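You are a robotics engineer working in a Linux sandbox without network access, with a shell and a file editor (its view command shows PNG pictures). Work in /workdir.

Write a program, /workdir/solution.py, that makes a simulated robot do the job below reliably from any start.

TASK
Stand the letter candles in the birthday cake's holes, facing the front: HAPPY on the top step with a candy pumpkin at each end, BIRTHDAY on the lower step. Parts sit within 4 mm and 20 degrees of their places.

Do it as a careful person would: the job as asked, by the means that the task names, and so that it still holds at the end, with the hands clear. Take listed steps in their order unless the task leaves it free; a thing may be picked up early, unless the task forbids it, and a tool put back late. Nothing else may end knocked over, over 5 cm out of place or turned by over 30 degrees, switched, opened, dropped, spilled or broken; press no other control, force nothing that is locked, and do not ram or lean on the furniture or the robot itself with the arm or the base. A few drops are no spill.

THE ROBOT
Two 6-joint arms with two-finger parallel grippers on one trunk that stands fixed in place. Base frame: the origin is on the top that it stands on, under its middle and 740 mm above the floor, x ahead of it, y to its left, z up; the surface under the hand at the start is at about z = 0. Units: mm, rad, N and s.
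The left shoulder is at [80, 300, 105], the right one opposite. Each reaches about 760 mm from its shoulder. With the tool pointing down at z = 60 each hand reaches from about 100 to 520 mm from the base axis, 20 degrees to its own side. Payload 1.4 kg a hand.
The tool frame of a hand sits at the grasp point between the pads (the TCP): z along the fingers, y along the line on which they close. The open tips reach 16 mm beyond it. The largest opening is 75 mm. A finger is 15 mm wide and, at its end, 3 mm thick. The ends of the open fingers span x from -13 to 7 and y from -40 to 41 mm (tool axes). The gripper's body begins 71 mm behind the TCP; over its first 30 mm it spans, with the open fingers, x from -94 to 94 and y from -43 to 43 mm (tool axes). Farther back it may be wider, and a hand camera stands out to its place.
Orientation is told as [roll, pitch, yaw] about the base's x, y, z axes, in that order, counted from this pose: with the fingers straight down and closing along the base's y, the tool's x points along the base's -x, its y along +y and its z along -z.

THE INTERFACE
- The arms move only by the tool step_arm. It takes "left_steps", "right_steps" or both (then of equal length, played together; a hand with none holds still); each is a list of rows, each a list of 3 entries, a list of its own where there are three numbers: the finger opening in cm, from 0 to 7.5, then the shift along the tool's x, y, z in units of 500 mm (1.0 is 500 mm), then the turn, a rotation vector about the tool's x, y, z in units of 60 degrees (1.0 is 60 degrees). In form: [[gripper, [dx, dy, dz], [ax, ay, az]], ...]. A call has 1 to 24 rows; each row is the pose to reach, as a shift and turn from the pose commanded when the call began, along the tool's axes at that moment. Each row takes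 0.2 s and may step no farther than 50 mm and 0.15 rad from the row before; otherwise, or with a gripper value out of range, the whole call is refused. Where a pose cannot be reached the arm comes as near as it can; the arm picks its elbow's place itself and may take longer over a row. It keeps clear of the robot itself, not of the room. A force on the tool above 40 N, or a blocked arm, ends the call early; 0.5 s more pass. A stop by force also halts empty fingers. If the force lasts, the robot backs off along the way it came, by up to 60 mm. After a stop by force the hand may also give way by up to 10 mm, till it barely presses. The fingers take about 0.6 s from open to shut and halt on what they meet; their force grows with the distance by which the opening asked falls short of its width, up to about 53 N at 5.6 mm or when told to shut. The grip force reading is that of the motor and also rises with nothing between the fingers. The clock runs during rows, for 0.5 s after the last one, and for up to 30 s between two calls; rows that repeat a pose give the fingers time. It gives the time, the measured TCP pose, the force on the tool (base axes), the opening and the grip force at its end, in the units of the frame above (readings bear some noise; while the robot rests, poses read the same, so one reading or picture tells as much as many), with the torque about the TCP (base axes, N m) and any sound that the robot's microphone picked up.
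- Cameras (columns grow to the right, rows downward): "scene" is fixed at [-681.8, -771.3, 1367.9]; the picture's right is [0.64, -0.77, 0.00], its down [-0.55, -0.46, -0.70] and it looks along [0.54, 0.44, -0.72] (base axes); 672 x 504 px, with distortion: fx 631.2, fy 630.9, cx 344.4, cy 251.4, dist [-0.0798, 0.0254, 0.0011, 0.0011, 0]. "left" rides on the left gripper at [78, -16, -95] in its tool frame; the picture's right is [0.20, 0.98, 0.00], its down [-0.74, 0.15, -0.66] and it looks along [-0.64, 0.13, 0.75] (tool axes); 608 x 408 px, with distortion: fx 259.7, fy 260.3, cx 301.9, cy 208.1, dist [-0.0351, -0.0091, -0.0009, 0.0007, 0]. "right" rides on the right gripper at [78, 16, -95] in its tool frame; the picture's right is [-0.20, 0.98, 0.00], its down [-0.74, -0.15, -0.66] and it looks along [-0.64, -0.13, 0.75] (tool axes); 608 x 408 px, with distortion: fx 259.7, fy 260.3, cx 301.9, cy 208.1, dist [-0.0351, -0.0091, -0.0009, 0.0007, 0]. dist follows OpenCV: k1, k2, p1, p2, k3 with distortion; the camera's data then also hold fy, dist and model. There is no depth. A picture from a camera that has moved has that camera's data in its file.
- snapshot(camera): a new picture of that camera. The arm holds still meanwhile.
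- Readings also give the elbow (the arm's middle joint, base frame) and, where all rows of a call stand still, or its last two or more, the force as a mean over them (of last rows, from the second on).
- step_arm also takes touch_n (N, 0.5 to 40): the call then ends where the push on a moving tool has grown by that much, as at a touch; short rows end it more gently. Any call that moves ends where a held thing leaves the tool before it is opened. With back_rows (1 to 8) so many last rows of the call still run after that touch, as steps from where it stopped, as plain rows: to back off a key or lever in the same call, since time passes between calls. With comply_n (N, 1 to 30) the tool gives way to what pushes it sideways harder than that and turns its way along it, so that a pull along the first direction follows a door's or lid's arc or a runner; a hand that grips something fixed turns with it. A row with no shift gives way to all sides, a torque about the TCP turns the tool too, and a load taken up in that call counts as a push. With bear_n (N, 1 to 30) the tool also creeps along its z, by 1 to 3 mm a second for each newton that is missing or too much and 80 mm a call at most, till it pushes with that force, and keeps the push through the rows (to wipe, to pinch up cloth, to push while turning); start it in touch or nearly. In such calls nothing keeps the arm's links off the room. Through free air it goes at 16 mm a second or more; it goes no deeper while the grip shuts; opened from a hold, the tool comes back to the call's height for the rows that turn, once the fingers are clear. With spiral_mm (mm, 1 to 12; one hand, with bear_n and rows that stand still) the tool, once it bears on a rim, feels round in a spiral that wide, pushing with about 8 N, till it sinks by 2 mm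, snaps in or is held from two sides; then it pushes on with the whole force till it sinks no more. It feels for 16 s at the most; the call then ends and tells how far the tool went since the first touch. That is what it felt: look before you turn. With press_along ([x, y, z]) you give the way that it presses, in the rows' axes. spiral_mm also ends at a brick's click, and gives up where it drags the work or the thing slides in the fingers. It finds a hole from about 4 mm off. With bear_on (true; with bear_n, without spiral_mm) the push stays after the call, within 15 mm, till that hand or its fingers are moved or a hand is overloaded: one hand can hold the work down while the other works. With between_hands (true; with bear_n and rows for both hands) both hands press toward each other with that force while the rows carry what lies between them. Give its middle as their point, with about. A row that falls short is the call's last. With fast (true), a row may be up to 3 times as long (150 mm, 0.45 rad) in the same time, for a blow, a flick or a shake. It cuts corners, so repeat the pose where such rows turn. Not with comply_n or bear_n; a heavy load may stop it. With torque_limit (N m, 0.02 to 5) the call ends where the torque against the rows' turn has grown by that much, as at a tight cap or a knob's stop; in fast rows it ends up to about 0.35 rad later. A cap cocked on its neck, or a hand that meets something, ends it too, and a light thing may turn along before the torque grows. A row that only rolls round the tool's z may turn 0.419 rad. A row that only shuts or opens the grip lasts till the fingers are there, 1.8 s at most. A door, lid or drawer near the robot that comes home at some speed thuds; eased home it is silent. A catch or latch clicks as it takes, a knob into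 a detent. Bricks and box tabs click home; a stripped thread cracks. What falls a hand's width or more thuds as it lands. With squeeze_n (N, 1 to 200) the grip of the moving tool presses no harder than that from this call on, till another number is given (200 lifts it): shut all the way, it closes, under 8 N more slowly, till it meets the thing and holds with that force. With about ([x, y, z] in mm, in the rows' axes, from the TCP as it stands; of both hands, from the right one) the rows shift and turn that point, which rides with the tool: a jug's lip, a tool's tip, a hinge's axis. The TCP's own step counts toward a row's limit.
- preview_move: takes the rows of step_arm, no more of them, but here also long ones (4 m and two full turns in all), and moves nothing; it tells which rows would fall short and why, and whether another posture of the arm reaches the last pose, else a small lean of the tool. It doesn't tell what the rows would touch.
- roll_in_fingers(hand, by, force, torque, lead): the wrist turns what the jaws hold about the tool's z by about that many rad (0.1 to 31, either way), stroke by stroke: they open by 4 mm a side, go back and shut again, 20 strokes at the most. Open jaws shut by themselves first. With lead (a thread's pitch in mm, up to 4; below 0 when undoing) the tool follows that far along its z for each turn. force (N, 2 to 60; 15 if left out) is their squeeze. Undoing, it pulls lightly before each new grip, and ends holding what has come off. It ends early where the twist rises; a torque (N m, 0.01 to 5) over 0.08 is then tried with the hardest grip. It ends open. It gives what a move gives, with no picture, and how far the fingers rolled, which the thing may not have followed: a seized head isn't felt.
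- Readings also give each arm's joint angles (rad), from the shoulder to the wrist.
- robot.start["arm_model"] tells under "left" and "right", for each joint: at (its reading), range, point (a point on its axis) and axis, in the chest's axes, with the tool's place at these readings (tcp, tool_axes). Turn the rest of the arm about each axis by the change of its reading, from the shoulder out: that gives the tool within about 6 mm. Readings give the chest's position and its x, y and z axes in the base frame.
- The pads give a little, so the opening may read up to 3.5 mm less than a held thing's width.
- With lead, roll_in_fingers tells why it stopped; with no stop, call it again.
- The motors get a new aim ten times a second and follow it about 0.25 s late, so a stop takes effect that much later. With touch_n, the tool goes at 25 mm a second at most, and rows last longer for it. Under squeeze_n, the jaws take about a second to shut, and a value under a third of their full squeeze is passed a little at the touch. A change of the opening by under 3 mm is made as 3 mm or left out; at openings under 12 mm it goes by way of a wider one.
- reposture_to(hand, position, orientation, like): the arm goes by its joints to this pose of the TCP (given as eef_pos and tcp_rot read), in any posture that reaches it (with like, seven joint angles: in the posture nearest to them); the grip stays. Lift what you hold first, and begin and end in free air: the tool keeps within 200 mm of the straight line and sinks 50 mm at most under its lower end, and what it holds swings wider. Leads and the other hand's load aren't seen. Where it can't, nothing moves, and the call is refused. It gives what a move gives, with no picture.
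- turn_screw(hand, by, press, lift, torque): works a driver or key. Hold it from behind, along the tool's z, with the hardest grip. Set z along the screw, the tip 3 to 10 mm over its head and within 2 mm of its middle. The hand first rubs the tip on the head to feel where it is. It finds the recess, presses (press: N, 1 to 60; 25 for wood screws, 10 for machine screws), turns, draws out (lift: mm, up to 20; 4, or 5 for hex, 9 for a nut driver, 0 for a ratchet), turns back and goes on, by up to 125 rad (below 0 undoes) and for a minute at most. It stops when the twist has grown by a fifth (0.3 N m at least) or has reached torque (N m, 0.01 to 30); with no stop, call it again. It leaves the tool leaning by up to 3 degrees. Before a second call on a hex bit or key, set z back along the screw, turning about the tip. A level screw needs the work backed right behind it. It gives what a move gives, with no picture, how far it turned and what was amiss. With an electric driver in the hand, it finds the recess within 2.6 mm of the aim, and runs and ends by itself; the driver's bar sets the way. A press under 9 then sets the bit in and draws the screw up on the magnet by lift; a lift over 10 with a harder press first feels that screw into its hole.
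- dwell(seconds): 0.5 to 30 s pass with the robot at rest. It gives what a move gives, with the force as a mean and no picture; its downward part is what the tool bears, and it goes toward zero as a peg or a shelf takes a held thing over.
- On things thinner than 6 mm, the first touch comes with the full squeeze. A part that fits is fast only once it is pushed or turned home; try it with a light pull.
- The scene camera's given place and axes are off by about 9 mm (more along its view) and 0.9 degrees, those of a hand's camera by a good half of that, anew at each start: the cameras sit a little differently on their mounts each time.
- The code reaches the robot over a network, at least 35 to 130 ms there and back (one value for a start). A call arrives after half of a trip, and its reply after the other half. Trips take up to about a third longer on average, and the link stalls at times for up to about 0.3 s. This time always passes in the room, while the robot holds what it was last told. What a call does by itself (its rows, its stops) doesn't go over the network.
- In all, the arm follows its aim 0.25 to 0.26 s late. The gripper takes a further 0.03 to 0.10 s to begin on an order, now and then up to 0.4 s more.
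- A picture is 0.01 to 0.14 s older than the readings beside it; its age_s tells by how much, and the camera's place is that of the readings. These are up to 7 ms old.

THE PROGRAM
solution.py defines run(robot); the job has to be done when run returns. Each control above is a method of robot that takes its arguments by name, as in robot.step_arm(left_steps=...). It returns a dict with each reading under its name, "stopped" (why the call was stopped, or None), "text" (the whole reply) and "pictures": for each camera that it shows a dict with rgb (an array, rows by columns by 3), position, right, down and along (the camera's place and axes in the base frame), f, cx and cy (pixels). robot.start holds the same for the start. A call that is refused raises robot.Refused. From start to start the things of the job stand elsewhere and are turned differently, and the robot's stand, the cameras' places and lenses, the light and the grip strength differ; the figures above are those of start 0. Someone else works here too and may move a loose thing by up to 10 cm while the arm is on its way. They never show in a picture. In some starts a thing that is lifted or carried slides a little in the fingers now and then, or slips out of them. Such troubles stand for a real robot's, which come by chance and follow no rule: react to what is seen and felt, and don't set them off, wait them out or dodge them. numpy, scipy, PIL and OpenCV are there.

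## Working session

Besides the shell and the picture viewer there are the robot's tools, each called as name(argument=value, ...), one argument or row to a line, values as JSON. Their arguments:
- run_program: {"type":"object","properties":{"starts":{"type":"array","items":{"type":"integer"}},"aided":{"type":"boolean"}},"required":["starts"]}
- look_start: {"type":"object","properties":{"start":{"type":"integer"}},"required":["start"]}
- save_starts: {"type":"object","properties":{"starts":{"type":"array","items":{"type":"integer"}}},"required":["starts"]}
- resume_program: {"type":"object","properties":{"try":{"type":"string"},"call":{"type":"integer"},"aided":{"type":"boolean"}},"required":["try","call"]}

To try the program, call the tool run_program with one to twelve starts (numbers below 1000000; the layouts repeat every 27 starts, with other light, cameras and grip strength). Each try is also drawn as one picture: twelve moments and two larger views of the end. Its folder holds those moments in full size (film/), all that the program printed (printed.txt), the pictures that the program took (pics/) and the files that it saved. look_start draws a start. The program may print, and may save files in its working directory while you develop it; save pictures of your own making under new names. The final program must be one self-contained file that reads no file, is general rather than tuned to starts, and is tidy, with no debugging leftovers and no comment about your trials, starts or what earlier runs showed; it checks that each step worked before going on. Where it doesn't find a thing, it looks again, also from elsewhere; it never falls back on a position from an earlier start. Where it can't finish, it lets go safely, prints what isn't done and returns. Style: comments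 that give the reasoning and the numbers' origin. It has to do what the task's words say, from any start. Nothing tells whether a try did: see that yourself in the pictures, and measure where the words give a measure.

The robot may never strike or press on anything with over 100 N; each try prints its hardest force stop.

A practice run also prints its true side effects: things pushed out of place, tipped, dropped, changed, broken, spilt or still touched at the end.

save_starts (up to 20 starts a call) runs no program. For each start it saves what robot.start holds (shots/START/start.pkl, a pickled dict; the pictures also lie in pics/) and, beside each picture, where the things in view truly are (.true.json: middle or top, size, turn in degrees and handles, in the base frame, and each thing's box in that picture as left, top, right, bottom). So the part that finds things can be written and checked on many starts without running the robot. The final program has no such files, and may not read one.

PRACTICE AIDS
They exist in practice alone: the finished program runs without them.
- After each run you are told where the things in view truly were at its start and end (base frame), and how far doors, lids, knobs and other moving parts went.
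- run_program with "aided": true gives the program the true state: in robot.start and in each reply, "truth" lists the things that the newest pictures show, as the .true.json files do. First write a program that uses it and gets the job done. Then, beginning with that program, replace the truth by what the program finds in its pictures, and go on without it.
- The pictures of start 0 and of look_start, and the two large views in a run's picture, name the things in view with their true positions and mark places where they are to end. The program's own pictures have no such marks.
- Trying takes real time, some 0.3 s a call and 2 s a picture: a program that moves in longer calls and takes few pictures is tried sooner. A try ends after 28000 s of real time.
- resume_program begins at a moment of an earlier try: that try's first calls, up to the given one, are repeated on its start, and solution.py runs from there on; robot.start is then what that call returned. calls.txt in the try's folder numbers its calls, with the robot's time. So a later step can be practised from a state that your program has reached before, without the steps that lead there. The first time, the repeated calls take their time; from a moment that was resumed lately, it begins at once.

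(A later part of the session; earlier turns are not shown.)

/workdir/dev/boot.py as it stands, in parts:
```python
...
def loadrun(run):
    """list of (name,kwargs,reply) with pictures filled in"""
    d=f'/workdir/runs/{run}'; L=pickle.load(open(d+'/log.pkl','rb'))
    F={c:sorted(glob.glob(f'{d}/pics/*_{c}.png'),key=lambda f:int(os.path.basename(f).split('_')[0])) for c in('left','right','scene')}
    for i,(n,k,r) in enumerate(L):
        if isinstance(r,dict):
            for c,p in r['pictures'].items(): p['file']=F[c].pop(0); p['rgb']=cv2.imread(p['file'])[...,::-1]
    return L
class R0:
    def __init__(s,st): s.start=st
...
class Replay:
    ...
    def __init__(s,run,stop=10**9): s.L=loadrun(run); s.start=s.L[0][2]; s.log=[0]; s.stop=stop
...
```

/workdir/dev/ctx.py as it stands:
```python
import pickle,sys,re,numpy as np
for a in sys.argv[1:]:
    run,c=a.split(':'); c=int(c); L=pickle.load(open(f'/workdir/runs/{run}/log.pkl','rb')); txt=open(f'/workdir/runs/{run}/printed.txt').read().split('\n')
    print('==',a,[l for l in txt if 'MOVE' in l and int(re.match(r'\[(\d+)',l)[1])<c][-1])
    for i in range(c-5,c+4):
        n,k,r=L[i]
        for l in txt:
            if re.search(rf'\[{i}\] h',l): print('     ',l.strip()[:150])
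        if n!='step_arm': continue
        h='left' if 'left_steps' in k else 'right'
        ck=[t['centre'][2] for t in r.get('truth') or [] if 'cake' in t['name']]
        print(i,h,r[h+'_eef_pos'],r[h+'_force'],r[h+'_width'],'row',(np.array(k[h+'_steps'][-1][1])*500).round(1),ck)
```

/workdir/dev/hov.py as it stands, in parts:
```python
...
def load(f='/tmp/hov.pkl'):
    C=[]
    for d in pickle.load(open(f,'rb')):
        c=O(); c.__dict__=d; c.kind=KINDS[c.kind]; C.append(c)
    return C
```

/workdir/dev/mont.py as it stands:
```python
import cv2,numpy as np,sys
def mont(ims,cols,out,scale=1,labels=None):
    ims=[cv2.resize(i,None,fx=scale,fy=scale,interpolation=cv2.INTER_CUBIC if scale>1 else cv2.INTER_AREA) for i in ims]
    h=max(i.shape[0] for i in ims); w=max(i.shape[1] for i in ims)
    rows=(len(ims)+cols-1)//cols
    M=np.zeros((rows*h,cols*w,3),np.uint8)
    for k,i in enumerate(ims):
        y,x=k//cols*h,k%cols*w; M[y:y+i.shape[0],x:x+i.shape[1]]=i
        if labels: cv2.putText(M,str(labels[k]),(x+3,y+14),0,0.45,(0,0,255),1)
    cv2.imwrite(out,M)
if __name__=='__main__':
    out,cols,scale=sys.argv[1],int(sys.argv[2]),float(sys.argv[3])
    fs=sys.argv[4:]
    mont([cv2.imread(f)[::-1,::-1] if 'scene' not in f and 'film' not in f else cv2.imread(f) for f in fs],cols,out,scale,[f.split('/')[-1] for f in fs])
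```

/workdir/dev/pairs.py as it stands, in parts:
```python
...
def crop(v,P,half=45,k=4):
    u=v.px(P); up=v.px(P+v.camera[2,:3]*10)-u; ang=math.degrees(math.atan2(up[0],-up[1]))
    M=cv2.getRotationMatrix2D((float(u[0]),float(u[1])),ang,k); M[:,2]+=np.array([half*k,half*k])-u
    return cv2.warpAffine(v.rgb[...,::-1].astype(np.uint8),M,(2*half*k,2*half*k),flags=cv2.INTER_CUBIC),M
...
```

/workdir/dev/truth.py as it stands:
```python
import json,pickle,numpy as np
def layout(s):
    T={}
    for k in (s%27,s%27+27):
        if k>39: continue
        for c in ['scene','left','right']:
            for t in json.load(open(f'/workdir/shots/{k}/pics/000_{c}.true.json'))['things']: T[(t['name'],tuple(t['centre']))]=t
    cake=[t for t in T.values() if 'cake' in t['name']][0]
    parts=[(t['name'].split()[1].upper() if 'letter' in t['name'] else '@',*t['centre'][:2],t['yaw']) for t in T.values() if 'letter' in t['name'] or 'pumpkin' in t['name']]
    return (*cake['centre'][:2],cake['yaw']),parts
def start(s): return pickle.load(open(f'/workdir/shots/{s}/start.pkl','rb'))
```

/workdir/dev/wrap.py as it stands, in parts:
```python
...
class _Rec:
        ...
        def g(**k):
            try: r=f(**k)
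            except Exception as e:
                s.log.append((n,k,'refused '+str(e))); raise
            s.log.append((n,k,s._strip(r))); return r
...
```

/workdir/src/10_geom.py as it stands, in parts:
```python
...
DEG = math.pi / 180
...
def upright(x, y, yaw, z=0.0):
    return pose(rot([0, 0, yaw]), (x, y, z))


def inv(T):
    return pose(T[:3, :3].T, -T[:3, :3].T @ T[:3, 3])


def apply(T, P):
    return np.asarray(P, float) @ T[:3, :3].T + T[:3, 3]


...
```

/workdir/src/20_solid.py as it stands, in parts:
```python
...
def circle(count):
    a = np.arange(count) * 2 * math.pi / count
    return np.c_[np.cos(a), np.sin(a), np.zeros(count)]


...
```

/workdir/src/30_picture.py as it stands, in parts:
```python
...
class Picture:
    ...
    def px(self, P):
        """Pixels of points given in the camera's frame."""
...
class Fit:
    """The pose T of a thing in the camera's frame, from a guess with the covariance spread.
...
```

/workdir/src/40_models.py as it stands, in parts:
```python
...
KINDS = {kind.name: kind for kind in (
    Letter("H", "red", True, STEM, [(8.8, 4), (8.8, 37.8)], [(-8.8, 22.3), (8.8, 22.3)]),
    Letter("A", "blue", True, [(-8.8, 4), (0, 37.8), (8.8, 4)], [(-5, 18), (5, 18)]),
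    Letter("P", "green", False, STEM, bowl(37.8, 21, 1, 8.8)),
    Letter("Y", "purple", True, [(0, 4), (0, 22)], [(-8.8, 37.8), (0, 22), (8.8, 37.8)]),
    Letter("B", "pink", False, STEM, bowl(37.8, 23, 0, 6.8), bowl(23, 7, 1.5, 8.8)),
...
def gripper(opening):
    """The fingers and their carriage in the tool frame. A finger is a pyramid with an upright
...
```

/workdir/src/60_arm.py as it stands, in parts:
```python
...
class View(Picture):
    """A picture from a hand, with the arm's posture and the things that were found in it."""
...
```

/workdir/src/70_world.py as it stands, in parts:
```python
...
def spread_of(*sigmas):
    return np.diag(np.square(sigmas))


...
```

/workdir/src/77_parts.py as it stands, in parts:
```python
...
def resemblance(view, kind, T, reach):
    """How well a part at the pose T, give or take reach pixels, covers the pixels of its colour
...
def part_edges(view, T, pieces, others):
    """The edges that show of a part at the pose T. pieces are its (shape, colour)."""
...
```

```bash
cd /workdir/dev; python ctx.py 021_start23:708 021_start20:489; python hs.py 021_start23:707 && cp ../view/a.png ../view/b.png && python hs.py 021_start20:487
```

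```text
== 021_start23:708 [647] MOVE hole 8 I cost 11.7 right tilt 32 cake [-85. -44.  62.] 0
703 right [279.8, 181.1, 115.1] [2.9, 5.0, 1.7] 8.4 row [0.  0.4 0.3] [52.0]
704 right [278.8, 182.0, 115.1] [1.9, 2.4, 0.7] 8.4 row [0.  0.5 0.3] [52.0]
705 right [278.8, 182.0, 115.1] [1.8, 2.2, 1.6] 8.4 row [ 0.5 -0.1 -0.1] [52.0]
      hold turn 0.1 shift [ 1.1 -0.9] left [-0.7  0.1] [707] h-2 steer [ 0.2 -0.7 -0.4] tip [-0.9 -0.4 -1.5] doubt 0.2 F [1.8 2.2 1.6]
708 right [278.7, 181.3, 113.3] [3.1, 4.4, 10.1] 8.4 row [ 4.4 -0.2  5.8] [52.0]
709 right [279.7, 180.5, 102.3] [-0.7, -1.3, 1.5] 8.4 row [ 4.3 -0.2  6.1] [52.0]
710 right [278.8, 181.0, 98.8] [2.2, 2.7, 2.4] 8.4 row [0.7 0.2 2.2] [52.0]
711 right [279.1, 180.9, 99.0] [-0.2, -2.6, -0.4] 24.4 row [0. 0. 0.] [52.0]
== 021_start20:489 [439] MOVE hole 7 B cost 10.0 left tilt 20 cake [-119.  -44.   62.] 0
484 left [349.0, 29.2, 106.9] [-5.9, 4.9, -1.7] 8.6 row [-0.3 -0.2  4. ] [52.0]
485 left [349.1, 29.4, 103.1] [1.0, -1.2, 2.8] 8.6 row [0.9 0.2 4.2] [52.0]
      hold turn -7.5 shift [ 1.  -9.2] left [-0.2 -1.4] [487] h-2 steer [ 0.1 -0.4 -0.7] tip [-0.1 -0.2 -1.2] doubt 0.0 F [ 1.  -1.2  2.8]
488 left [349.4, 29.2, 96.1] [-0.2, 0.1, 3.1] 8.6 row [1.5 0.4 7.3] [52.0]
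489 left [348.9, 29.1, 92.4] [1.8, -1.2, 5.8] 8.6 row [1.1 0.3 4.3] [52.0]
490 left [348.8, 29.0, 89.9] [2.3, -1.6, 9.0] 8.6 row [0.6 0.2 3.6] [52.0]
491 left [346.8, 30.6, 85.2] [4.3, -3.2, 1.4] 23.8 row [0. 0. 0.] [52.0]
492 left [349.3, 29.5, 90.9] [-1.6, 0.0, -3.3] 23.8 row [-1.6 -0.3 -6.9] [52.0]
686 est [ 0.91  1.85 38.1 ] true [ 1.23  0.46 38.  ] eye [ -75.01 -274.3   156.76] 0.34311754650213633
692 est [-0.1   1.26 31.64] true [ 0.23  0.47 32.  ] eye [ -74.49 -274.36  156.43] 0.26198980069479877
697 est [-0.68  0.91 32.63] true [ 0.21 -0.53 33.  ] eye [ -74.92 -274.27  156.55] 0.2754811463675337
707 est [-1.61  0.08 25.57] true [-0.79 -0.51 26.  ] eye [ -74.42 -274.51  156.42] 0.16564995928524723
473 est [-0.29  1.71 46.7 ] true [-1.12  1.32 46.  ] eye [186.38 141.53 158.82] 1.3896321238713092
479 est [ 1.2   1.22 33.74] true [-1.22  0.33 32.  ] eye [186.26 141.4  158.73] 0.8073042235090158
483 est [ 1.04 -0.09 32.61] true [-1.43 -1.66 30.  ] eye [186.17 141.41 158.77] 0.27558577135329315
487 est [ 0.21  0.03 25.79] true [-2.43 -1.56 23.  ] eye [186.41 141.3  158.64] 0.03324513285027596
```

View /workdir/view/a.png

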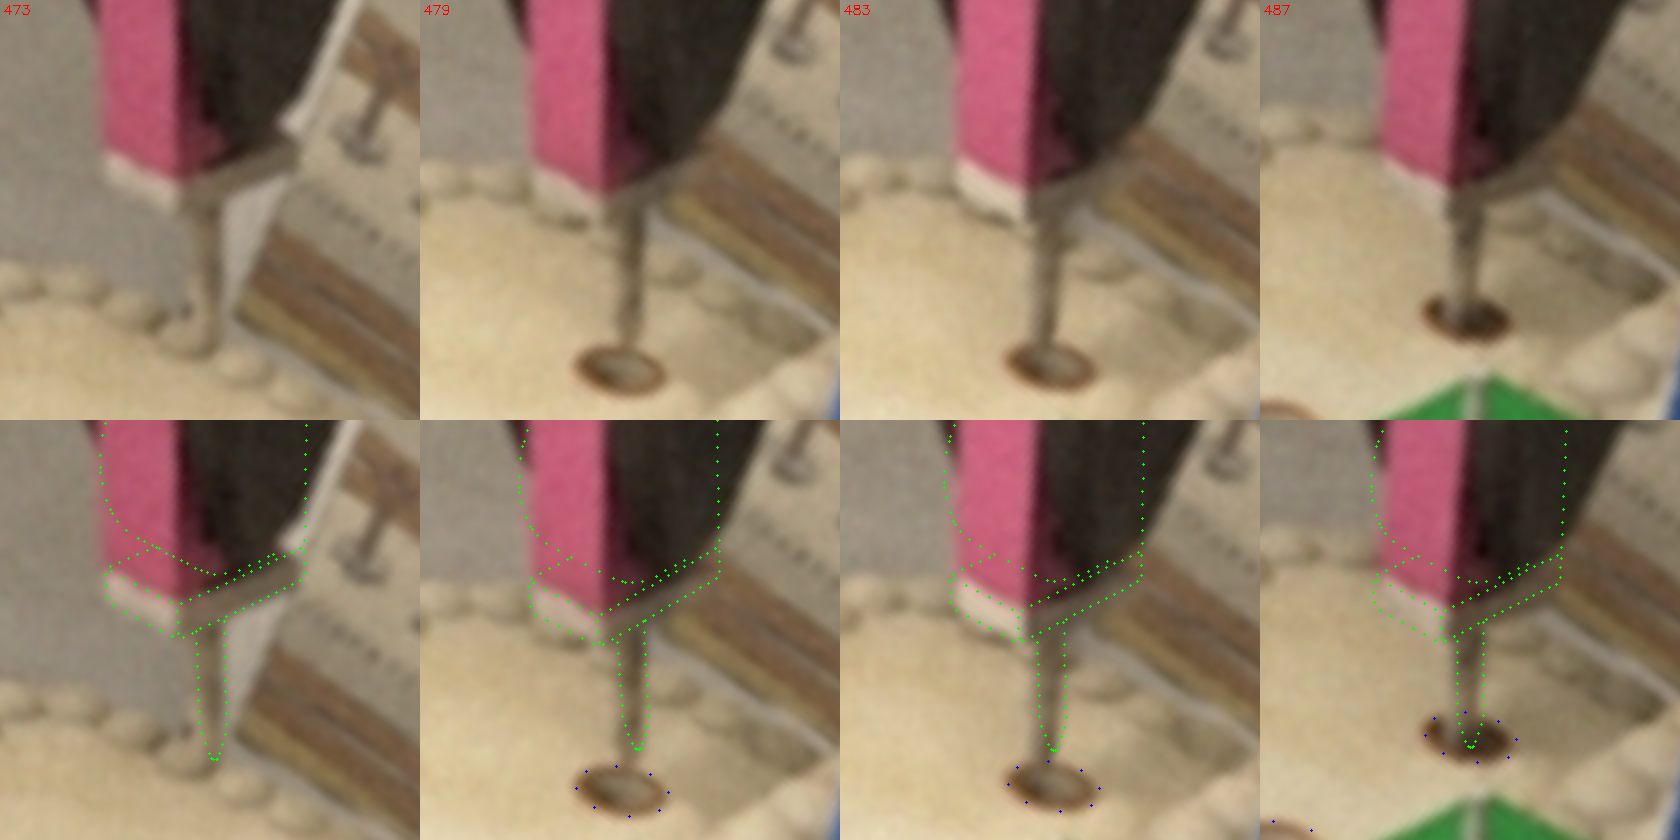

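```bash
cd /workdir/dev; sed -n '/MOVE hole 7/,/MOVE hole 8/p' ../runs/021_start20/printed.txt | cut -c1-150;  sed -n '/MOVE hole 8/,/MOVE hole 9/p' ../runs/021_start23/printed.txt | cut -c1-150 | grep -v look;  python ctx.py 021_start23:702 021_start20:480 021_start20:468
```

```text
[433] MOVE hole 7 B cost 11.7 left tilt 8 cake [-119.  -44.   62.] 0
[437] look left block:73/80@298,286,95
    confirm B 162/191 [-0.3  0.5 -0.4] [ 1.3 -0.1  4.5]
Trying again: the B stands otherwise than planned
[439] MOVE hole 7 B cost 10.0 left tilt 20 cake [-119.  -44.   62.] 0
[441] look left block:58/68@298,286,95 cake:89/101@235,-15,-172
    confirm B 67/101 [ 0.9 -1.  -3.2] [ 0.6  1.1 -1.3]
[446] look left block:56/59@298,286,95 cake:95/109@235,-15,-172
    confirm B 70/96 [-0.1  0.3 -0.7] [ 0.2 -0.2 -1.3]
[452]  closed width 8.6 miss [0.4 0.1 0.4] y -0.1
[461] look left cake:30/30@235,-15,-172 block:109/111@298,286,95
[462] watch 278.51584872765306 [ 188.4 -123.5  219. ]
[463] look right cake:36/36@235,-15,-172 block:53/53@291,-405,83
[472] look left cake:19/21@235,-15,-172
[473] look right cake:35/35@235,-15,-172 block:53/53@292,-405,83
      hold turn -2.2 shift [-1.5 -5.1] left [1.1 0.1] [473] h12 steer [-0.1 -0.  -0.3] tip [-1.8  1.1 19.6] doubt 1.4 F [ 5.1 -5.8  2. ]
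[478] look left cake:22/23@234,-15,-172
[479] look right cake:35/35@234,-15,-172 block:53/53@293,-405,83
      hold turn -5.9 shift [ 0.2 -8. ] left [ 0.4 -0.6] [479] h5 steer [-0.4  1.1  0.4] tip [-1.2  1.4  6.9] doubt 0.8 F [-2.2  1.9 -1.3]
[482] look left cake:21/22@234,-15,-172
[483] look right cake:35/35@234,-15,-172 block:53/53@293,-405,83
      hold turn -7.4 shift [ 0.9 -9. ] left [ 0.1 -0.8] [483] h5 steer [ 0.4 -0.2  0.1] tip [ 0.1 -0.6  5.7] doubt 0.3 F [-5.4  5.  -3.9]
[486] look left cake:22/23@234,-15,-172
[487] look right cake:34/34@234,-15,-172 block:53/53@293,-405,83
      hold turn -7.5 shift [ 1.  -9.2] left [-0.2 -1.4] [487] h-2 steer [ 0.1 -0.4 -0.7] tip [-0.1 -0.2 -1.2] doubt 0.0 F [ 1.  -1.2  2.8]
[498] look right cake:35/35@234,-15,-172 block:53/53@293,-405,83
    confirm B 77/87 [-0.5  0.8 -0.8] [-1.4 -3.2  0.9]
[498] MOVE hole 7 B cost 20.0 right tilt 20 cake [-51. -44.  62.] -150
[501] look right cake:48/48@234,-15,-172 block:59/62@298,286,95
    confirm B 95/107 [ 0.4 -0.8  0.3] [ 1.8 -0.7 -1. ]
[509] look right cake:21/21@234,-15,-172
    confirm B 90/102 [ 0.2 -0.2  0.1] [-0.3 -0.4  0.3]
[516]  closed width 8.6 miss [0.6 0.3 1. ] y -0.6
[527] look right cake:40/40@234,-15,-172 block:105/120@298,286,95
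[528] watch 260.2725890725286 [106.6 163.  210.4]
[529] look left cake:83/87@234,-15,-172 block:93/96@298,286,95
[538] look right cake:31/31@234,-15,-172 block:105/117@298,286,94
[539] look left cake:77/81@234,-15,-172 block:92/94@298,286,95
      hold turn 1.5 shift [0.6 0.1] left [-0.4 -0.3] [539] h12 steer [-0.4  0.5 -0.4] tip [-1.2 -1.6 12.5] doubt 0.0 F [4.1 5.9 1.4]
[543] look right block:105/118@297,286,94
[544] look left cake:73/80@235,-15,-172 block:94/94@297,286,94
      hold turn 1.5 shift [0.9 0. ] left [-0.3 -1.1] [544] h5 steer [-0.  -0.5 -0.3] tip [ 0.7 -0.7  5.4] doubt 0.0 F [4.4 6.1 2.1]
[547] look right block:102/118@297,286,94
[548] look left cake:72/76@235,-15,-172 block:94/94@297,286,94
      hold turn 1.5 shift [ 0.9 -0. ] left [-0.3 -0.6] [548] h-2 steer [-0.1 -0.2 -0.8] tip [ 0.1 -0.1 -1.1] doubt 0.1 F [1.5 2.4 1.4]
[559] look left cake:74/79@235,-15,-172 block:93/94@297,286,94
    confirm B 113/131 [-0.8  0.8  0.3] [ 0.  -3.7  0.5]
[559] MOVE hole 7 B cost 10.0 left tilt 20 cake [-119.  -44.   62.] 0
[563] look left cake:113/139@235,-15,-172
    confirm B 59/71 [-0.  -0.8 -0.4] [-3.4 -0.6 -1.7]
[572] look left cake:84/93@235,-15,-172
    confirm B 87/107 [-0.1  0.2 -0.5] [ 1.7 -1.   1.3]
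[580]  closed width 8.6 miss [-0.   0.3 -0.4] y -0.2
[592] look left cake:31/31@235,-15,-172 block:111/114@298,285,94
[593] watch 278.5514644041556 [ 188.4 -123.5  219. ]
[594] look right cake:33/33@235,-15,-172 block:53/53@293,-405,83
[604] look left cake:20/21@235,-15,-172
[605] look right cake:34/35@235,-15,-172 block:53/53@293,-405,83
      hold turn -2.2 shift [-0.1 -1.8] left [0.3 0. ] [605] h12 steer [-0.4 -0.4  0. ] tip [-2.4  1.4 15.1] doubt 0.3 F [ 5.1 -5.1  2.2]
[610] look left cake:21/22@235,-15,-172
[611] look right cake:35/35@235,-15,-172 block:53/53@293,-405,83
      hold turn -2.9 shift [ 0.2 -2.6] left [ 0.3 -0.2] [611] h5 steer [-0.2  0.4  0.5] tip [-0.3  0.5  6. ] doubt 0.1 F [-4.   2.8 -1.1]
[619] look left cake:23/24@235,-15,-172
[620] look right cake:36/36@235,-15,-172 block:53/53@293,-405,83
      hold turn -3.0 shift [ 0.4 -2.9] left [-0.  -0.2] [620] h-2 steer [ 0.5  0.1 -0.4] tip [ 0.4  0.2 -1.4] doubt 0.1 F [-3.1  1.3  1.2]
[631] look right cake:36/36@235,-15,-172 block:53/53@293,-405,83
    confirm B 77/86 [ 0.  -0.1  0.3] [-0.  -1.7 -0. ]
[631] MOVE hole 8 I cost 20.0 right tilt 14 cake [-85. -44.  62.] 0
[647] MOVE hole 8 I cost 11.7 right tilt 32 cake [-85. -44.  62.] 0
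    confirm I 74/74 [0.  0.4 0.1] [ 0.3 -0.3 -2.8]
    confirm I 63/71 [-0.4 -0.  -0.2] [ 0.1 -0.2  1.6]
[661]  closed width 8.4 miss [-0.3 -0.6  0. ] y 0.7
[672] watch 321.1936772973539 [  7.7 237.  219.4]
      hold turn 0.5 shift [ 0.8 -0.7] left [-0.8  0.2] [686] h12 steer [-0.6  0.1  1.4] tip [ 2.4  1.3 10.9] doubt 0.3 F [4.4 7.3 0.8]
      hold turn 0.4 shift [ 0.9 -0.7] left [-0.6  0.1] [692] h5 steer [0.2 0.6 1. ] tip [0.8 0.9 4.6] doubt 0.3 F [-2.  -4.7 -3.7]
      hold turn 0.6 shift [ 0.9 -0.7] left [-0.5  0.3] [697] h5 steer [-0.1  0.  -0.4] tip [0.1 0.6 5.5] doubt 0.3 F [-2.2 -4.4 -3.3]
      hold turn 0.1 shift [ 1.1 -0.9] left [-0.7  0.1] [707] h-2 steer [ 0.2 -0.7 -0.4] tip [-0.9 -0.4 -1.5] doubt 0.2 F [1.8 2.2 1.6]
    confirm I 72/78 [ 1.2 -0.7  0.5] [ 0.1  3.1 -0.1]
[718] MOVE hole 9 R cost 11.7 left tilt 8 cake [-51. -44.  62.] 0
== 021_start23:702 [647] MOVE hole 8 I cost 11.7 right tilt 32 cake [-85. -44.  62.] 0
      hold turn 0.6 shift [ 0.9 -0.7] left [-0.5  0.3] [697] h5 steer [-0.1  0.  -0.4] tip [0.1 0.6 5.5] doubt 0.3 F [-2.2 -4.4 -3.3]
698 right [278.5, 181.0, 118.3] [3.7, 4.9, 2.2] 8.4 row [1.9 0.6 2.7] [52.0]
699 right [279.2, 182.5, 119.7] [-3.8, -7.7, -3.1] 8.4 row [-0.3 -0.3 -0.1] [52.0]
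700 right [278.5, 181.0, 117.9] [4.0, 6.8, 3.1] 8.4 row [1.  0.2 0. ] [52.0]
701 right [278.2, 181.0, 117.8] [2.6, 2.8, 0.2] 8.4 row [-0.4 -0.3 -0.3] [52.0]
702 right [279.7, 181.1, 115.1] [3.2, 6.1, 2.7] 8.4 row [ 1.9 -0.4  2.9] [52.0]
703 right [279.8, 181.1, 115.1] [2.9, 5.0, 1.7] 8.4 row [0.  0.4 0.3] [52.0]
704 right [278.8, 182.0, 115.1] [1.9, 2.4, 0.7] 8.4 row [0.  0.5 0.3] [52.0]
705 right [278.8, 182.0, 115.1] [1.8, 2.2, 1.6] 8.4 row [ 0.5 -0.1 -0.1] [52.0]
== 021_start20:480 [439] MOVE hole 7 B cost 10.0 left tilt 20 cake [-119.  -44.   62.] 0
475 left [347.2, 27.4, 113.1] [-5.7, 5.4, -2.9] 8.6 row [0.5 0.4 1.6] [52.0]
476 left [347.1, 27.5, 113.2] [-1.0, -1.0, 0.5] 8.6 row [0.7 0.9 0. ] [52.0]
477 left [346.3, 27.7, 112.2] [-2.2, 1.9, -1.3] 8.6 row [0.7 0.8 0.1] [52.0]
      hold turn -5.9 shift [ 0.2 -8. ] left [ 0.4 -0.6] [479] h5 steer [-0.4  1.1  0.4] tip [-1.2  1.4  6.9] doubt 0.8 F [-2.2  1.9 -1.3]
480 left [349.0, 29.0, 110.5] [-5.8, 4.9, -2.4] 8.6 row [-1.3  1.1  2.6] [52.0]
481 left [347.4, 29.4, 110.1] [-5.4, 5.0, -3.9] 8.6 row [ 0.6  0.3 -0. ] [52.0]
      hold turn -7.4 shift [ 0.9 -9. ] left [ 0.1 -0.8] [483] h5 steer [ 0.4 -0.2  0.1] tip [ 0.1 -0.6  5.7] doubt 0.3 F [-5.4  5.  -3.9]
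== 021_start20:468 [439] MOVE hole 7 B cost 10.0 left tilt 20 cake [-119.  -44.   62.] 0
464 left [342.7, 31.0, 229.7] [-4.9, 5.6, -5.6] 8.6 row [-86.6  -5.7  34.3] [52.0]
465 left [340.7, 32.3, 227.5] [1.5, -3.4, 3.5] 8.6 row [1.2 0.9 0.6] [52.0]
466 left [342.9, 30.6, 207.6] [0.0, -1.0, 3.6] 8.6 row [ 4.9 -2.1 21.3] [52.0]
467 left [343.8, 29.6, 205.4] [-6.4, 6.2, -5.6] 8.6 row [-0.6 -1.5  1.1] [52.0]
468 left [345.2, 28.1, 179.0] [4.6, -6.0, 4.3] 8.6 row [ 7.6  0.6 23. ] [52.0]
469 left [345.6, 27.8, 160.6] [5.5, -7.1, 3.0] 8.6 row [ 6.1  1.  17.3] [52.0]
470 left [345.8, 27.2, 145.8] [5.1, -6.5, 2.4] 8.6 row [ 4.9  1.  13.4] [52.0]
471 left [346.0, 27.3, 127.1] [5.1, -5.8, 2.0] 8.6 row [ 6.7  1.7 18.1] [52.0]
```

```bash
cd /workdir/dev; cat cf.py; for s in 5 15 20 22 24; do grep -B4 -A3 "stands otherwise" ../runs/021_start$s/printed.txt | grep -v "look" | cut -c1-120; echo; done
```

```text
from boot import *
# confirm statistics: edge share and area overlap, right / mirrored / absent
out=[]
for run in sys.argv[1:]:
    L=loadrun(run); N=pickle.load(open(f'/workdir/runs/{run}/notes.pkl','rb'))
    casts={h:np.median([Picture(r['pictures'][h]).cast for n,k,r in L if isinstance(r,dict) and h in r['pictures']][:5],axis=0) for h in('left','right')}
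    for n in N:
        if n['what']!='confirm': continue
        (h,p),=L[n['call']][2]['pictures'].items()
        v=View.__new__(View); Picture.__init__(v,p); v.cast=casts[h]; kind=KINDS[n['kind']]
        others=[(inv(n['mount']),gripper(n['opening']))]; row=[]
        for D in (np.eye(4),upright(0,0,math.pi),upright(0,22,0)):
            sp=spread_of(1,1,1.5,1.5*DEG,1.5*DEG,1e-4 if kind is Pumpkin else 8*DEG)
            f=Fit(v,n['T']@D,sp,lambda g:part_edges(v,g,kind.pieces,others))
            row+=[f.met,f.seen,resemblance(v,kind,f.T,2)[0]]
        out.append((run[-2:],n['call'],n['kind'],n['opening'],row))
pickle.dump(out,open('/tmp/cf.pkl','wb'))
for k in KINDS:
    R=np.array([o[4] for o in out if o[2]==k]); 
    if not len(R): continue
    sh=R[:,0::3]/np.maximum(R[:,1::3],1); ov=R[:,2::3]
    print(k[:2],len(R),'share',np.sort(sh[:,0])[:4],'med %.2f'%np.median(sh[:,0]),'ovl',np.sort(ov[:,0])[:4],'med %.2f'%np.median(ov[:,0]),'| mirror: d',np.sort(R[:,0]*2-R[:,1]-R[:,3]*2+R[:,4])[:3],np.sort(ov[:,0]-ov[:,1])[:3],'| absent',np.sort(sh[:,2])[-2:],np.sort(ov[:,2])[-2:])
    confirm P 100/109 [-1.3  0.4 -0. ] [ 0.5 -1.5  3.5]
[240] MOVE hole 5 Y cost 20.0 left tilt 20 cake [ 68.  42. 108.] 0
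    confirm Y 71/72 [ 0.7  0.2 -0.4] [  0.2  -0.2 -15.2]
Trying again: the Y stands otherwise than planned
[244] MOVE hole 5 Y cost 24.4 left tilt 26 cake [ 68.  42. 108.] 0
    confirm Y 69/74 [ 0.3 -0.1 -0.1] [ 0.3  0.1 -0.2]
--
    confirm B 98/114 [0.1 0.3 0.2] [ 0.  -0.7  0.8]
    confirm B 149/194 [-0.2  1.5 -0.5] [ 2.1 -0.4  4. ]
Trying again: the B stands otherwise than planned
[432] MOVE hole 7 B cost 15.5 left tilt 0 cake [-119.  -44.   62.] 0
    confirm B 85/107 [ 2.1 -1.2 -3.6] [-0.1  1.1 -3.1]
--
    confirm R 74/88 [0.5 0.6 0.6] [  0.4  -0.6 -12.9]
    confirm R 96/102 [ 0.3 -0.3 -0.9] [-0.1  0.  -2.2]
Trying again: the R stands otherwise than planned
[708] MOVE hole 9 R cost 15.6 left tilt 8 cake [-51. -44.  62.] 0
    confirm R 85/102 [ 0.3  0.2 -0. ] [0.2 0.2 0.9]

    confirm A 64/87 [-1.1 -0.   0.1] [ 0.4 -2.5 -3.1]
[136] MOVE hole 3 P cost 36.5 left tilt 20 cake [  0.  42. 108.] 0
    confirm P 77/81 [-0.3  0.3 -0. ] [-0.3  0.4  0.4]
Trying again: the P stands otherwise than planned
[141] MOVE hole 3 P cost 39.1 right tilt 14 cake [  0.  42. 108.] 0
    confirm P 73/79 [-0.3  0.2  0.6] [ 0.4  0.2 -1. ]

    confirm pumpkin 57/69 [-0.1 -0.8  0.9] [ 0.4 -0.2 -0. ]
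[433] MOVE hole 7 B cost 11.7 left tilt 8 cake [-119.  -44.   62.] 0
    confirm B 162/191 [-0.3  0.5 -0.4] [ 1.3 -0.1  4.5]
Trying again: the B stands otherwise than planned
[439] MOVE hole 7 B cost 10.0 left tilt 20 cake [-119.  -44.   62.] 0
    confirm B 67/101 [ 0.9 -1.  -3.2] [ 0.6  1.1 -1.3]
--
    confirm R 139/158 [-0.3  0.3 -0.4] [ 0.2 -0.1  7.4]
    confirm R 52/96 [-0.  -1.1 -0.5] [-0.5  0.1  5.1]
Trying again: the R stands otherwise than planned
[705] MOVE hole 9 R cost 14.2 left tilt 0 cake [-51. -44.  62.] 0
    confirm R 81/102 [1.2 1.6 0.3] [ 1.   0.3 -2.6]

    confirm pumpkin 69/70 [-0.3 -1.3  0.8] [ 1.1 -0.4  0. ]
    confirm pumpkin 63/70 [ 4.5  0.5 -2.6] [0.6 0.3 0. ]
Trying again: the pumpkin stands otherwise than planned
[423] MOVE hole 6 pumpkin cost 19.5 right tilt 8 cake [102.  42. 108.] -60
    confirm pumpkin 62/70 [-4.6  1.4  2.4] [-0.4 -1.5  0. ]

    confirm P 111/112 [-0.8  0.2  0.3] [ 0.5 -0.9  2.9]
[202] MOVE hole 4 P cost 16.0 right tilt 20 cake [ 34.  42. 108.] 0
    confirm P 69/74 [0.6 0.3 0.2] [ 0.7 -0.9  3. ]
Trying again: the P stands otherwise than planned
[206] MOVE hole 4 P cost 20.0 right tilt 20 cake [-119.  -44.   62.] 120
    confirm P 110/110 [ 0.3 -0.6 -0.6] [-1.6  0.7 -0.2]
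```

```bash
cd /workdir/dev; cat > mf.py <<'E'
from boot import *
from pairs import crop
# both mirror fits at noted confirms
ims=[];lab=[]
for a in sys.argv[1:]:
    run,c=a.split(':'); c=int(c); L=loadrun(run); N=pickle.load(open(f'/workdir/runs/{run}/notes.pkl','rb'))
    casts={h:np.median([Picture(r['pictures'][h]).cast for n,k,r in L[:40] if isinstance(r,dict) and h in r['pictures']][:5],axis=0) for h in('left','right')}
    n=[n for n in N if n['what']=='confirm' and n['call']>=c][0]; lk=[m for m in N if m['what']=='look' and m['call']==n['call']][0]
    (h,p),=L[n['call']][2]['pictures'].items()
    v=View.__new__(View); Picture.__init__(v,p); v.cast=casts[h]; kind=KINDS[n['kind']]; others=[(inv(n['mount']),gripper(n['opening']))]
    w=Ob=type('O',(),{})(); w.px=v.px; w.rgb=v.rgb; w.camera=lk['camera']
    for D in (np.eye(4),upright(0,0,math.pi)):
        f=Fit(v,n['T']@D,spread_of(1,1,1.5,1.5*DEG,1.5*DEG,8*DEG),lambda g:part_edges(v,g,kind.pieces,others))
        im,M=crop(w,apply(f.T,kind.middle),60,4); P=np.concatenate([g[0] for g in part_edges(v,f.T,kind.pieces,others)])
        for u,hit in zip(v.px(apply(f.T,P)),np.resize(f.hits,len(P))): cv2.circle(im,tuple(np.round(M@[*u,1]).astype(int)),1,(0,255,0) if hit else (255,0,0),-1)
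        ims.append(im); lab.append(f"{a[-8:]} {f.met}/{f.seen} ov {resemblance(v,kind,f.T,2)[0]:.2f}")
mont(ims,4,'/workdir/view/a.png',1,lab); print(lab)
E
grep -n -B3 "the B stands" ../runs/021_start5/printed.txt | grep look; python mf.py 021_start20:436 021_start5:430 021_start20:441 021_start20:701
```

```text
167-[430] look left block:70/81@314,306,98
['rt20:436 158/191 ov 0.91', 'rt20:436 108/135 ov 0.98', 'art5:430 147/194 ov 0.92', 'art5:430 167/200 ov 0.98', 'rt20:441 71/102 ov 0.97', 'rt20:441 82/105 ov 0.98', 'rt20:701 54/96 ov 0.83', 'rt20:701 60/125 ov 0.86']
```

```bash
cd /workdir; ls; wc -l src/*.py; cat dev/build.sh; cat dev/wrap.py; cat dev/dbg.py
```

```text
dev
pics
runs
shots
solution.py
src
src_old14
src_old15
src_old18
start0
view
  192 src/10_geom.py
  109 src/20_solid.py
  192 src/30_picture.py
  180 src/40_models.py
  168 src/60_arm.py
  124 src/70_world.py
  157 src/75_things.py
  225 src/77_parts.py
  238 src/80_plan.py
  313 src/90_job.py
 1898 total
cd /workdir; cat src/*.py dev/dbg.py $@ dev/wrap.py > solution.py; python -m pyflakes solution.py 2>/dev/null | head; python -c "import ast;ast.parse(open('solution.py').read())"


# ---- development wrapper
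import pickle as _pickle, traceback as _tb, time as _time
class _Rec:
    def __init__(s,r): s._r=r; s.start=r.start; s.log=[('start',{},s._strip(r.start))]
    def _strip(s,r):
        r=dict(r); r['pictures']={k:{a:b for a,b in v.items() if a!='rgb'} for k,v in (r.get('pictures') or {}).items()}; return r
    def __getattr__(s,n):
        f=getattr(s._r,n)
        def g(**k):
            try: r=f(**k)
            except Exception as e:
                s.log.append((n,k,'refused '+str(e))); raise
            s.log.append((n,k,s._strip(r))); return r
        return g if n!='Refused' else f
_run=run
def run(robot):
    global REC
    REC=_Rec(robot); t=_time.time()
    try: _run(REC)
    except Exception: print(_tb.format_exc())
    finally:
        _pickle.dump(REC.log,open('log.pkl','wb')); _pickle.dump(_NOTES,open('notes.pkl','wb')); print('calls',len(REC.log),'real',round(_time.time()-t),'cpu',round(_time.process_time())); print(' '*2600)


# ---- development output
np.set_printoptions(precision=1,suppress=True,linewidth=200)
_NOTES=[]
def _n(): return len(REC.log)-1 if 'REC' in globals() else 0
def DBG(what,*a):
    if what=='look':
        v,=a; v.call=_n(); print(f'[{_n()}] look',v.arm.name,' '.join(f"{t.model.name}:{f.met}/{f.seen}@{t.place[0]:.0f},{t.place[1]:.0f},{t.place[2]/DEG:.0f}" for t,f in v.found.items()))
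        _NOTES.append(dict(what='look',call=_n(),arm=v.arm.name,mount=v.arm.mount,camera=v.camera,opening=v.opening,found={t.model.name:f.T for t,f in v.found.items()},held=v.arm.held and (v.arm.held.kind.name,v.arm.held.local)))
    elif what=='confirm':
        v,p,f=a; print(f'    confirm {p.kind.name} {f.met}/{f.seen}',f.moved[:3],f.moved[3:]/DEG)
        _NOTES.append(dict(what='confirm',call=v.call,kind=p.kind.name,T=f.T,mount=v.arm.mount,opening=v.opening))
    elif what=='hold':
        turn,shift,doubt,left=a; print(f'      hold turn {turn/DEG:.1f} shift',shift,'left',left,end=' ')
    elif what=='route': pass
    elif what=='second': print(f'[{_n()}]  second',a[0],a[1],a[2][:3],a[2][3:]/DEG)
    elif what=='survey':
        w,=a; print('parts',' '.join(f'{p.kind.name}{p.hole}/{yaw_of(p.local)/DEG:.0f}' for p in w.parts),'places',len(w.places))
        for m in w.arms: print(m.name,m.errors[:6]/DEG,m.errors[6:9],m.errors[9:]/DEG)
    elif what=='move':
        hole,p,cost,mv=a
        print(f'[{_n()}] MOVE hole {hole} {p.kind.name} cost {cost:.1f}',*((mv[0].name,'tilt %.0f'%(math.acos(min(1,-mv[1][2,2]))/DEG),mv[2].model.name,mv[3][:3,3],round(yaw_of(mv[3])/DEG)) if mv else ()))
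    elif what=='closed':
        m,miss,before=a; print(f'[{_n()}]  closed width {m.width} miss',miss,'y %.1f'%before[1,3])
    elif what=='pair':
        w,own,side,p,th,seat=a
        def vs(v): return dict(call=v.call,arm=v.arm.name,mount=v.arm.mount,camera=v.camera,opening=v.opening,cast=v.cast,other=[T for T,_ in v.other_arm],expect=w.expect(v,th.place),fit=(v.found[th].T,v.found[th].spread) if th in v.found else None,poses=[v.pose_of(t) for t in w.things])
        _NOTES.append(dict(what='pair',call=own.call,own=vs(own),side=vs(side),kind=p.kind.name,local=p.local,seat=seat,thing=w.things.index(th),places=[t.place.copy() for t in w.things],parts=[(q.kind.name,w.things.index(q.on),q.local) for q in w.parts if q.on]))
    elif what=='hover': print('    hover shift',a[2])
    elif what=='down': print(f'[{_n()}] h{a[0]:.0f} steer',a[1],'tip',a[2],f'doubt {a[3]:.1f} F',a[4])
    else: print(f'[{_n()}]',what,*a)
```

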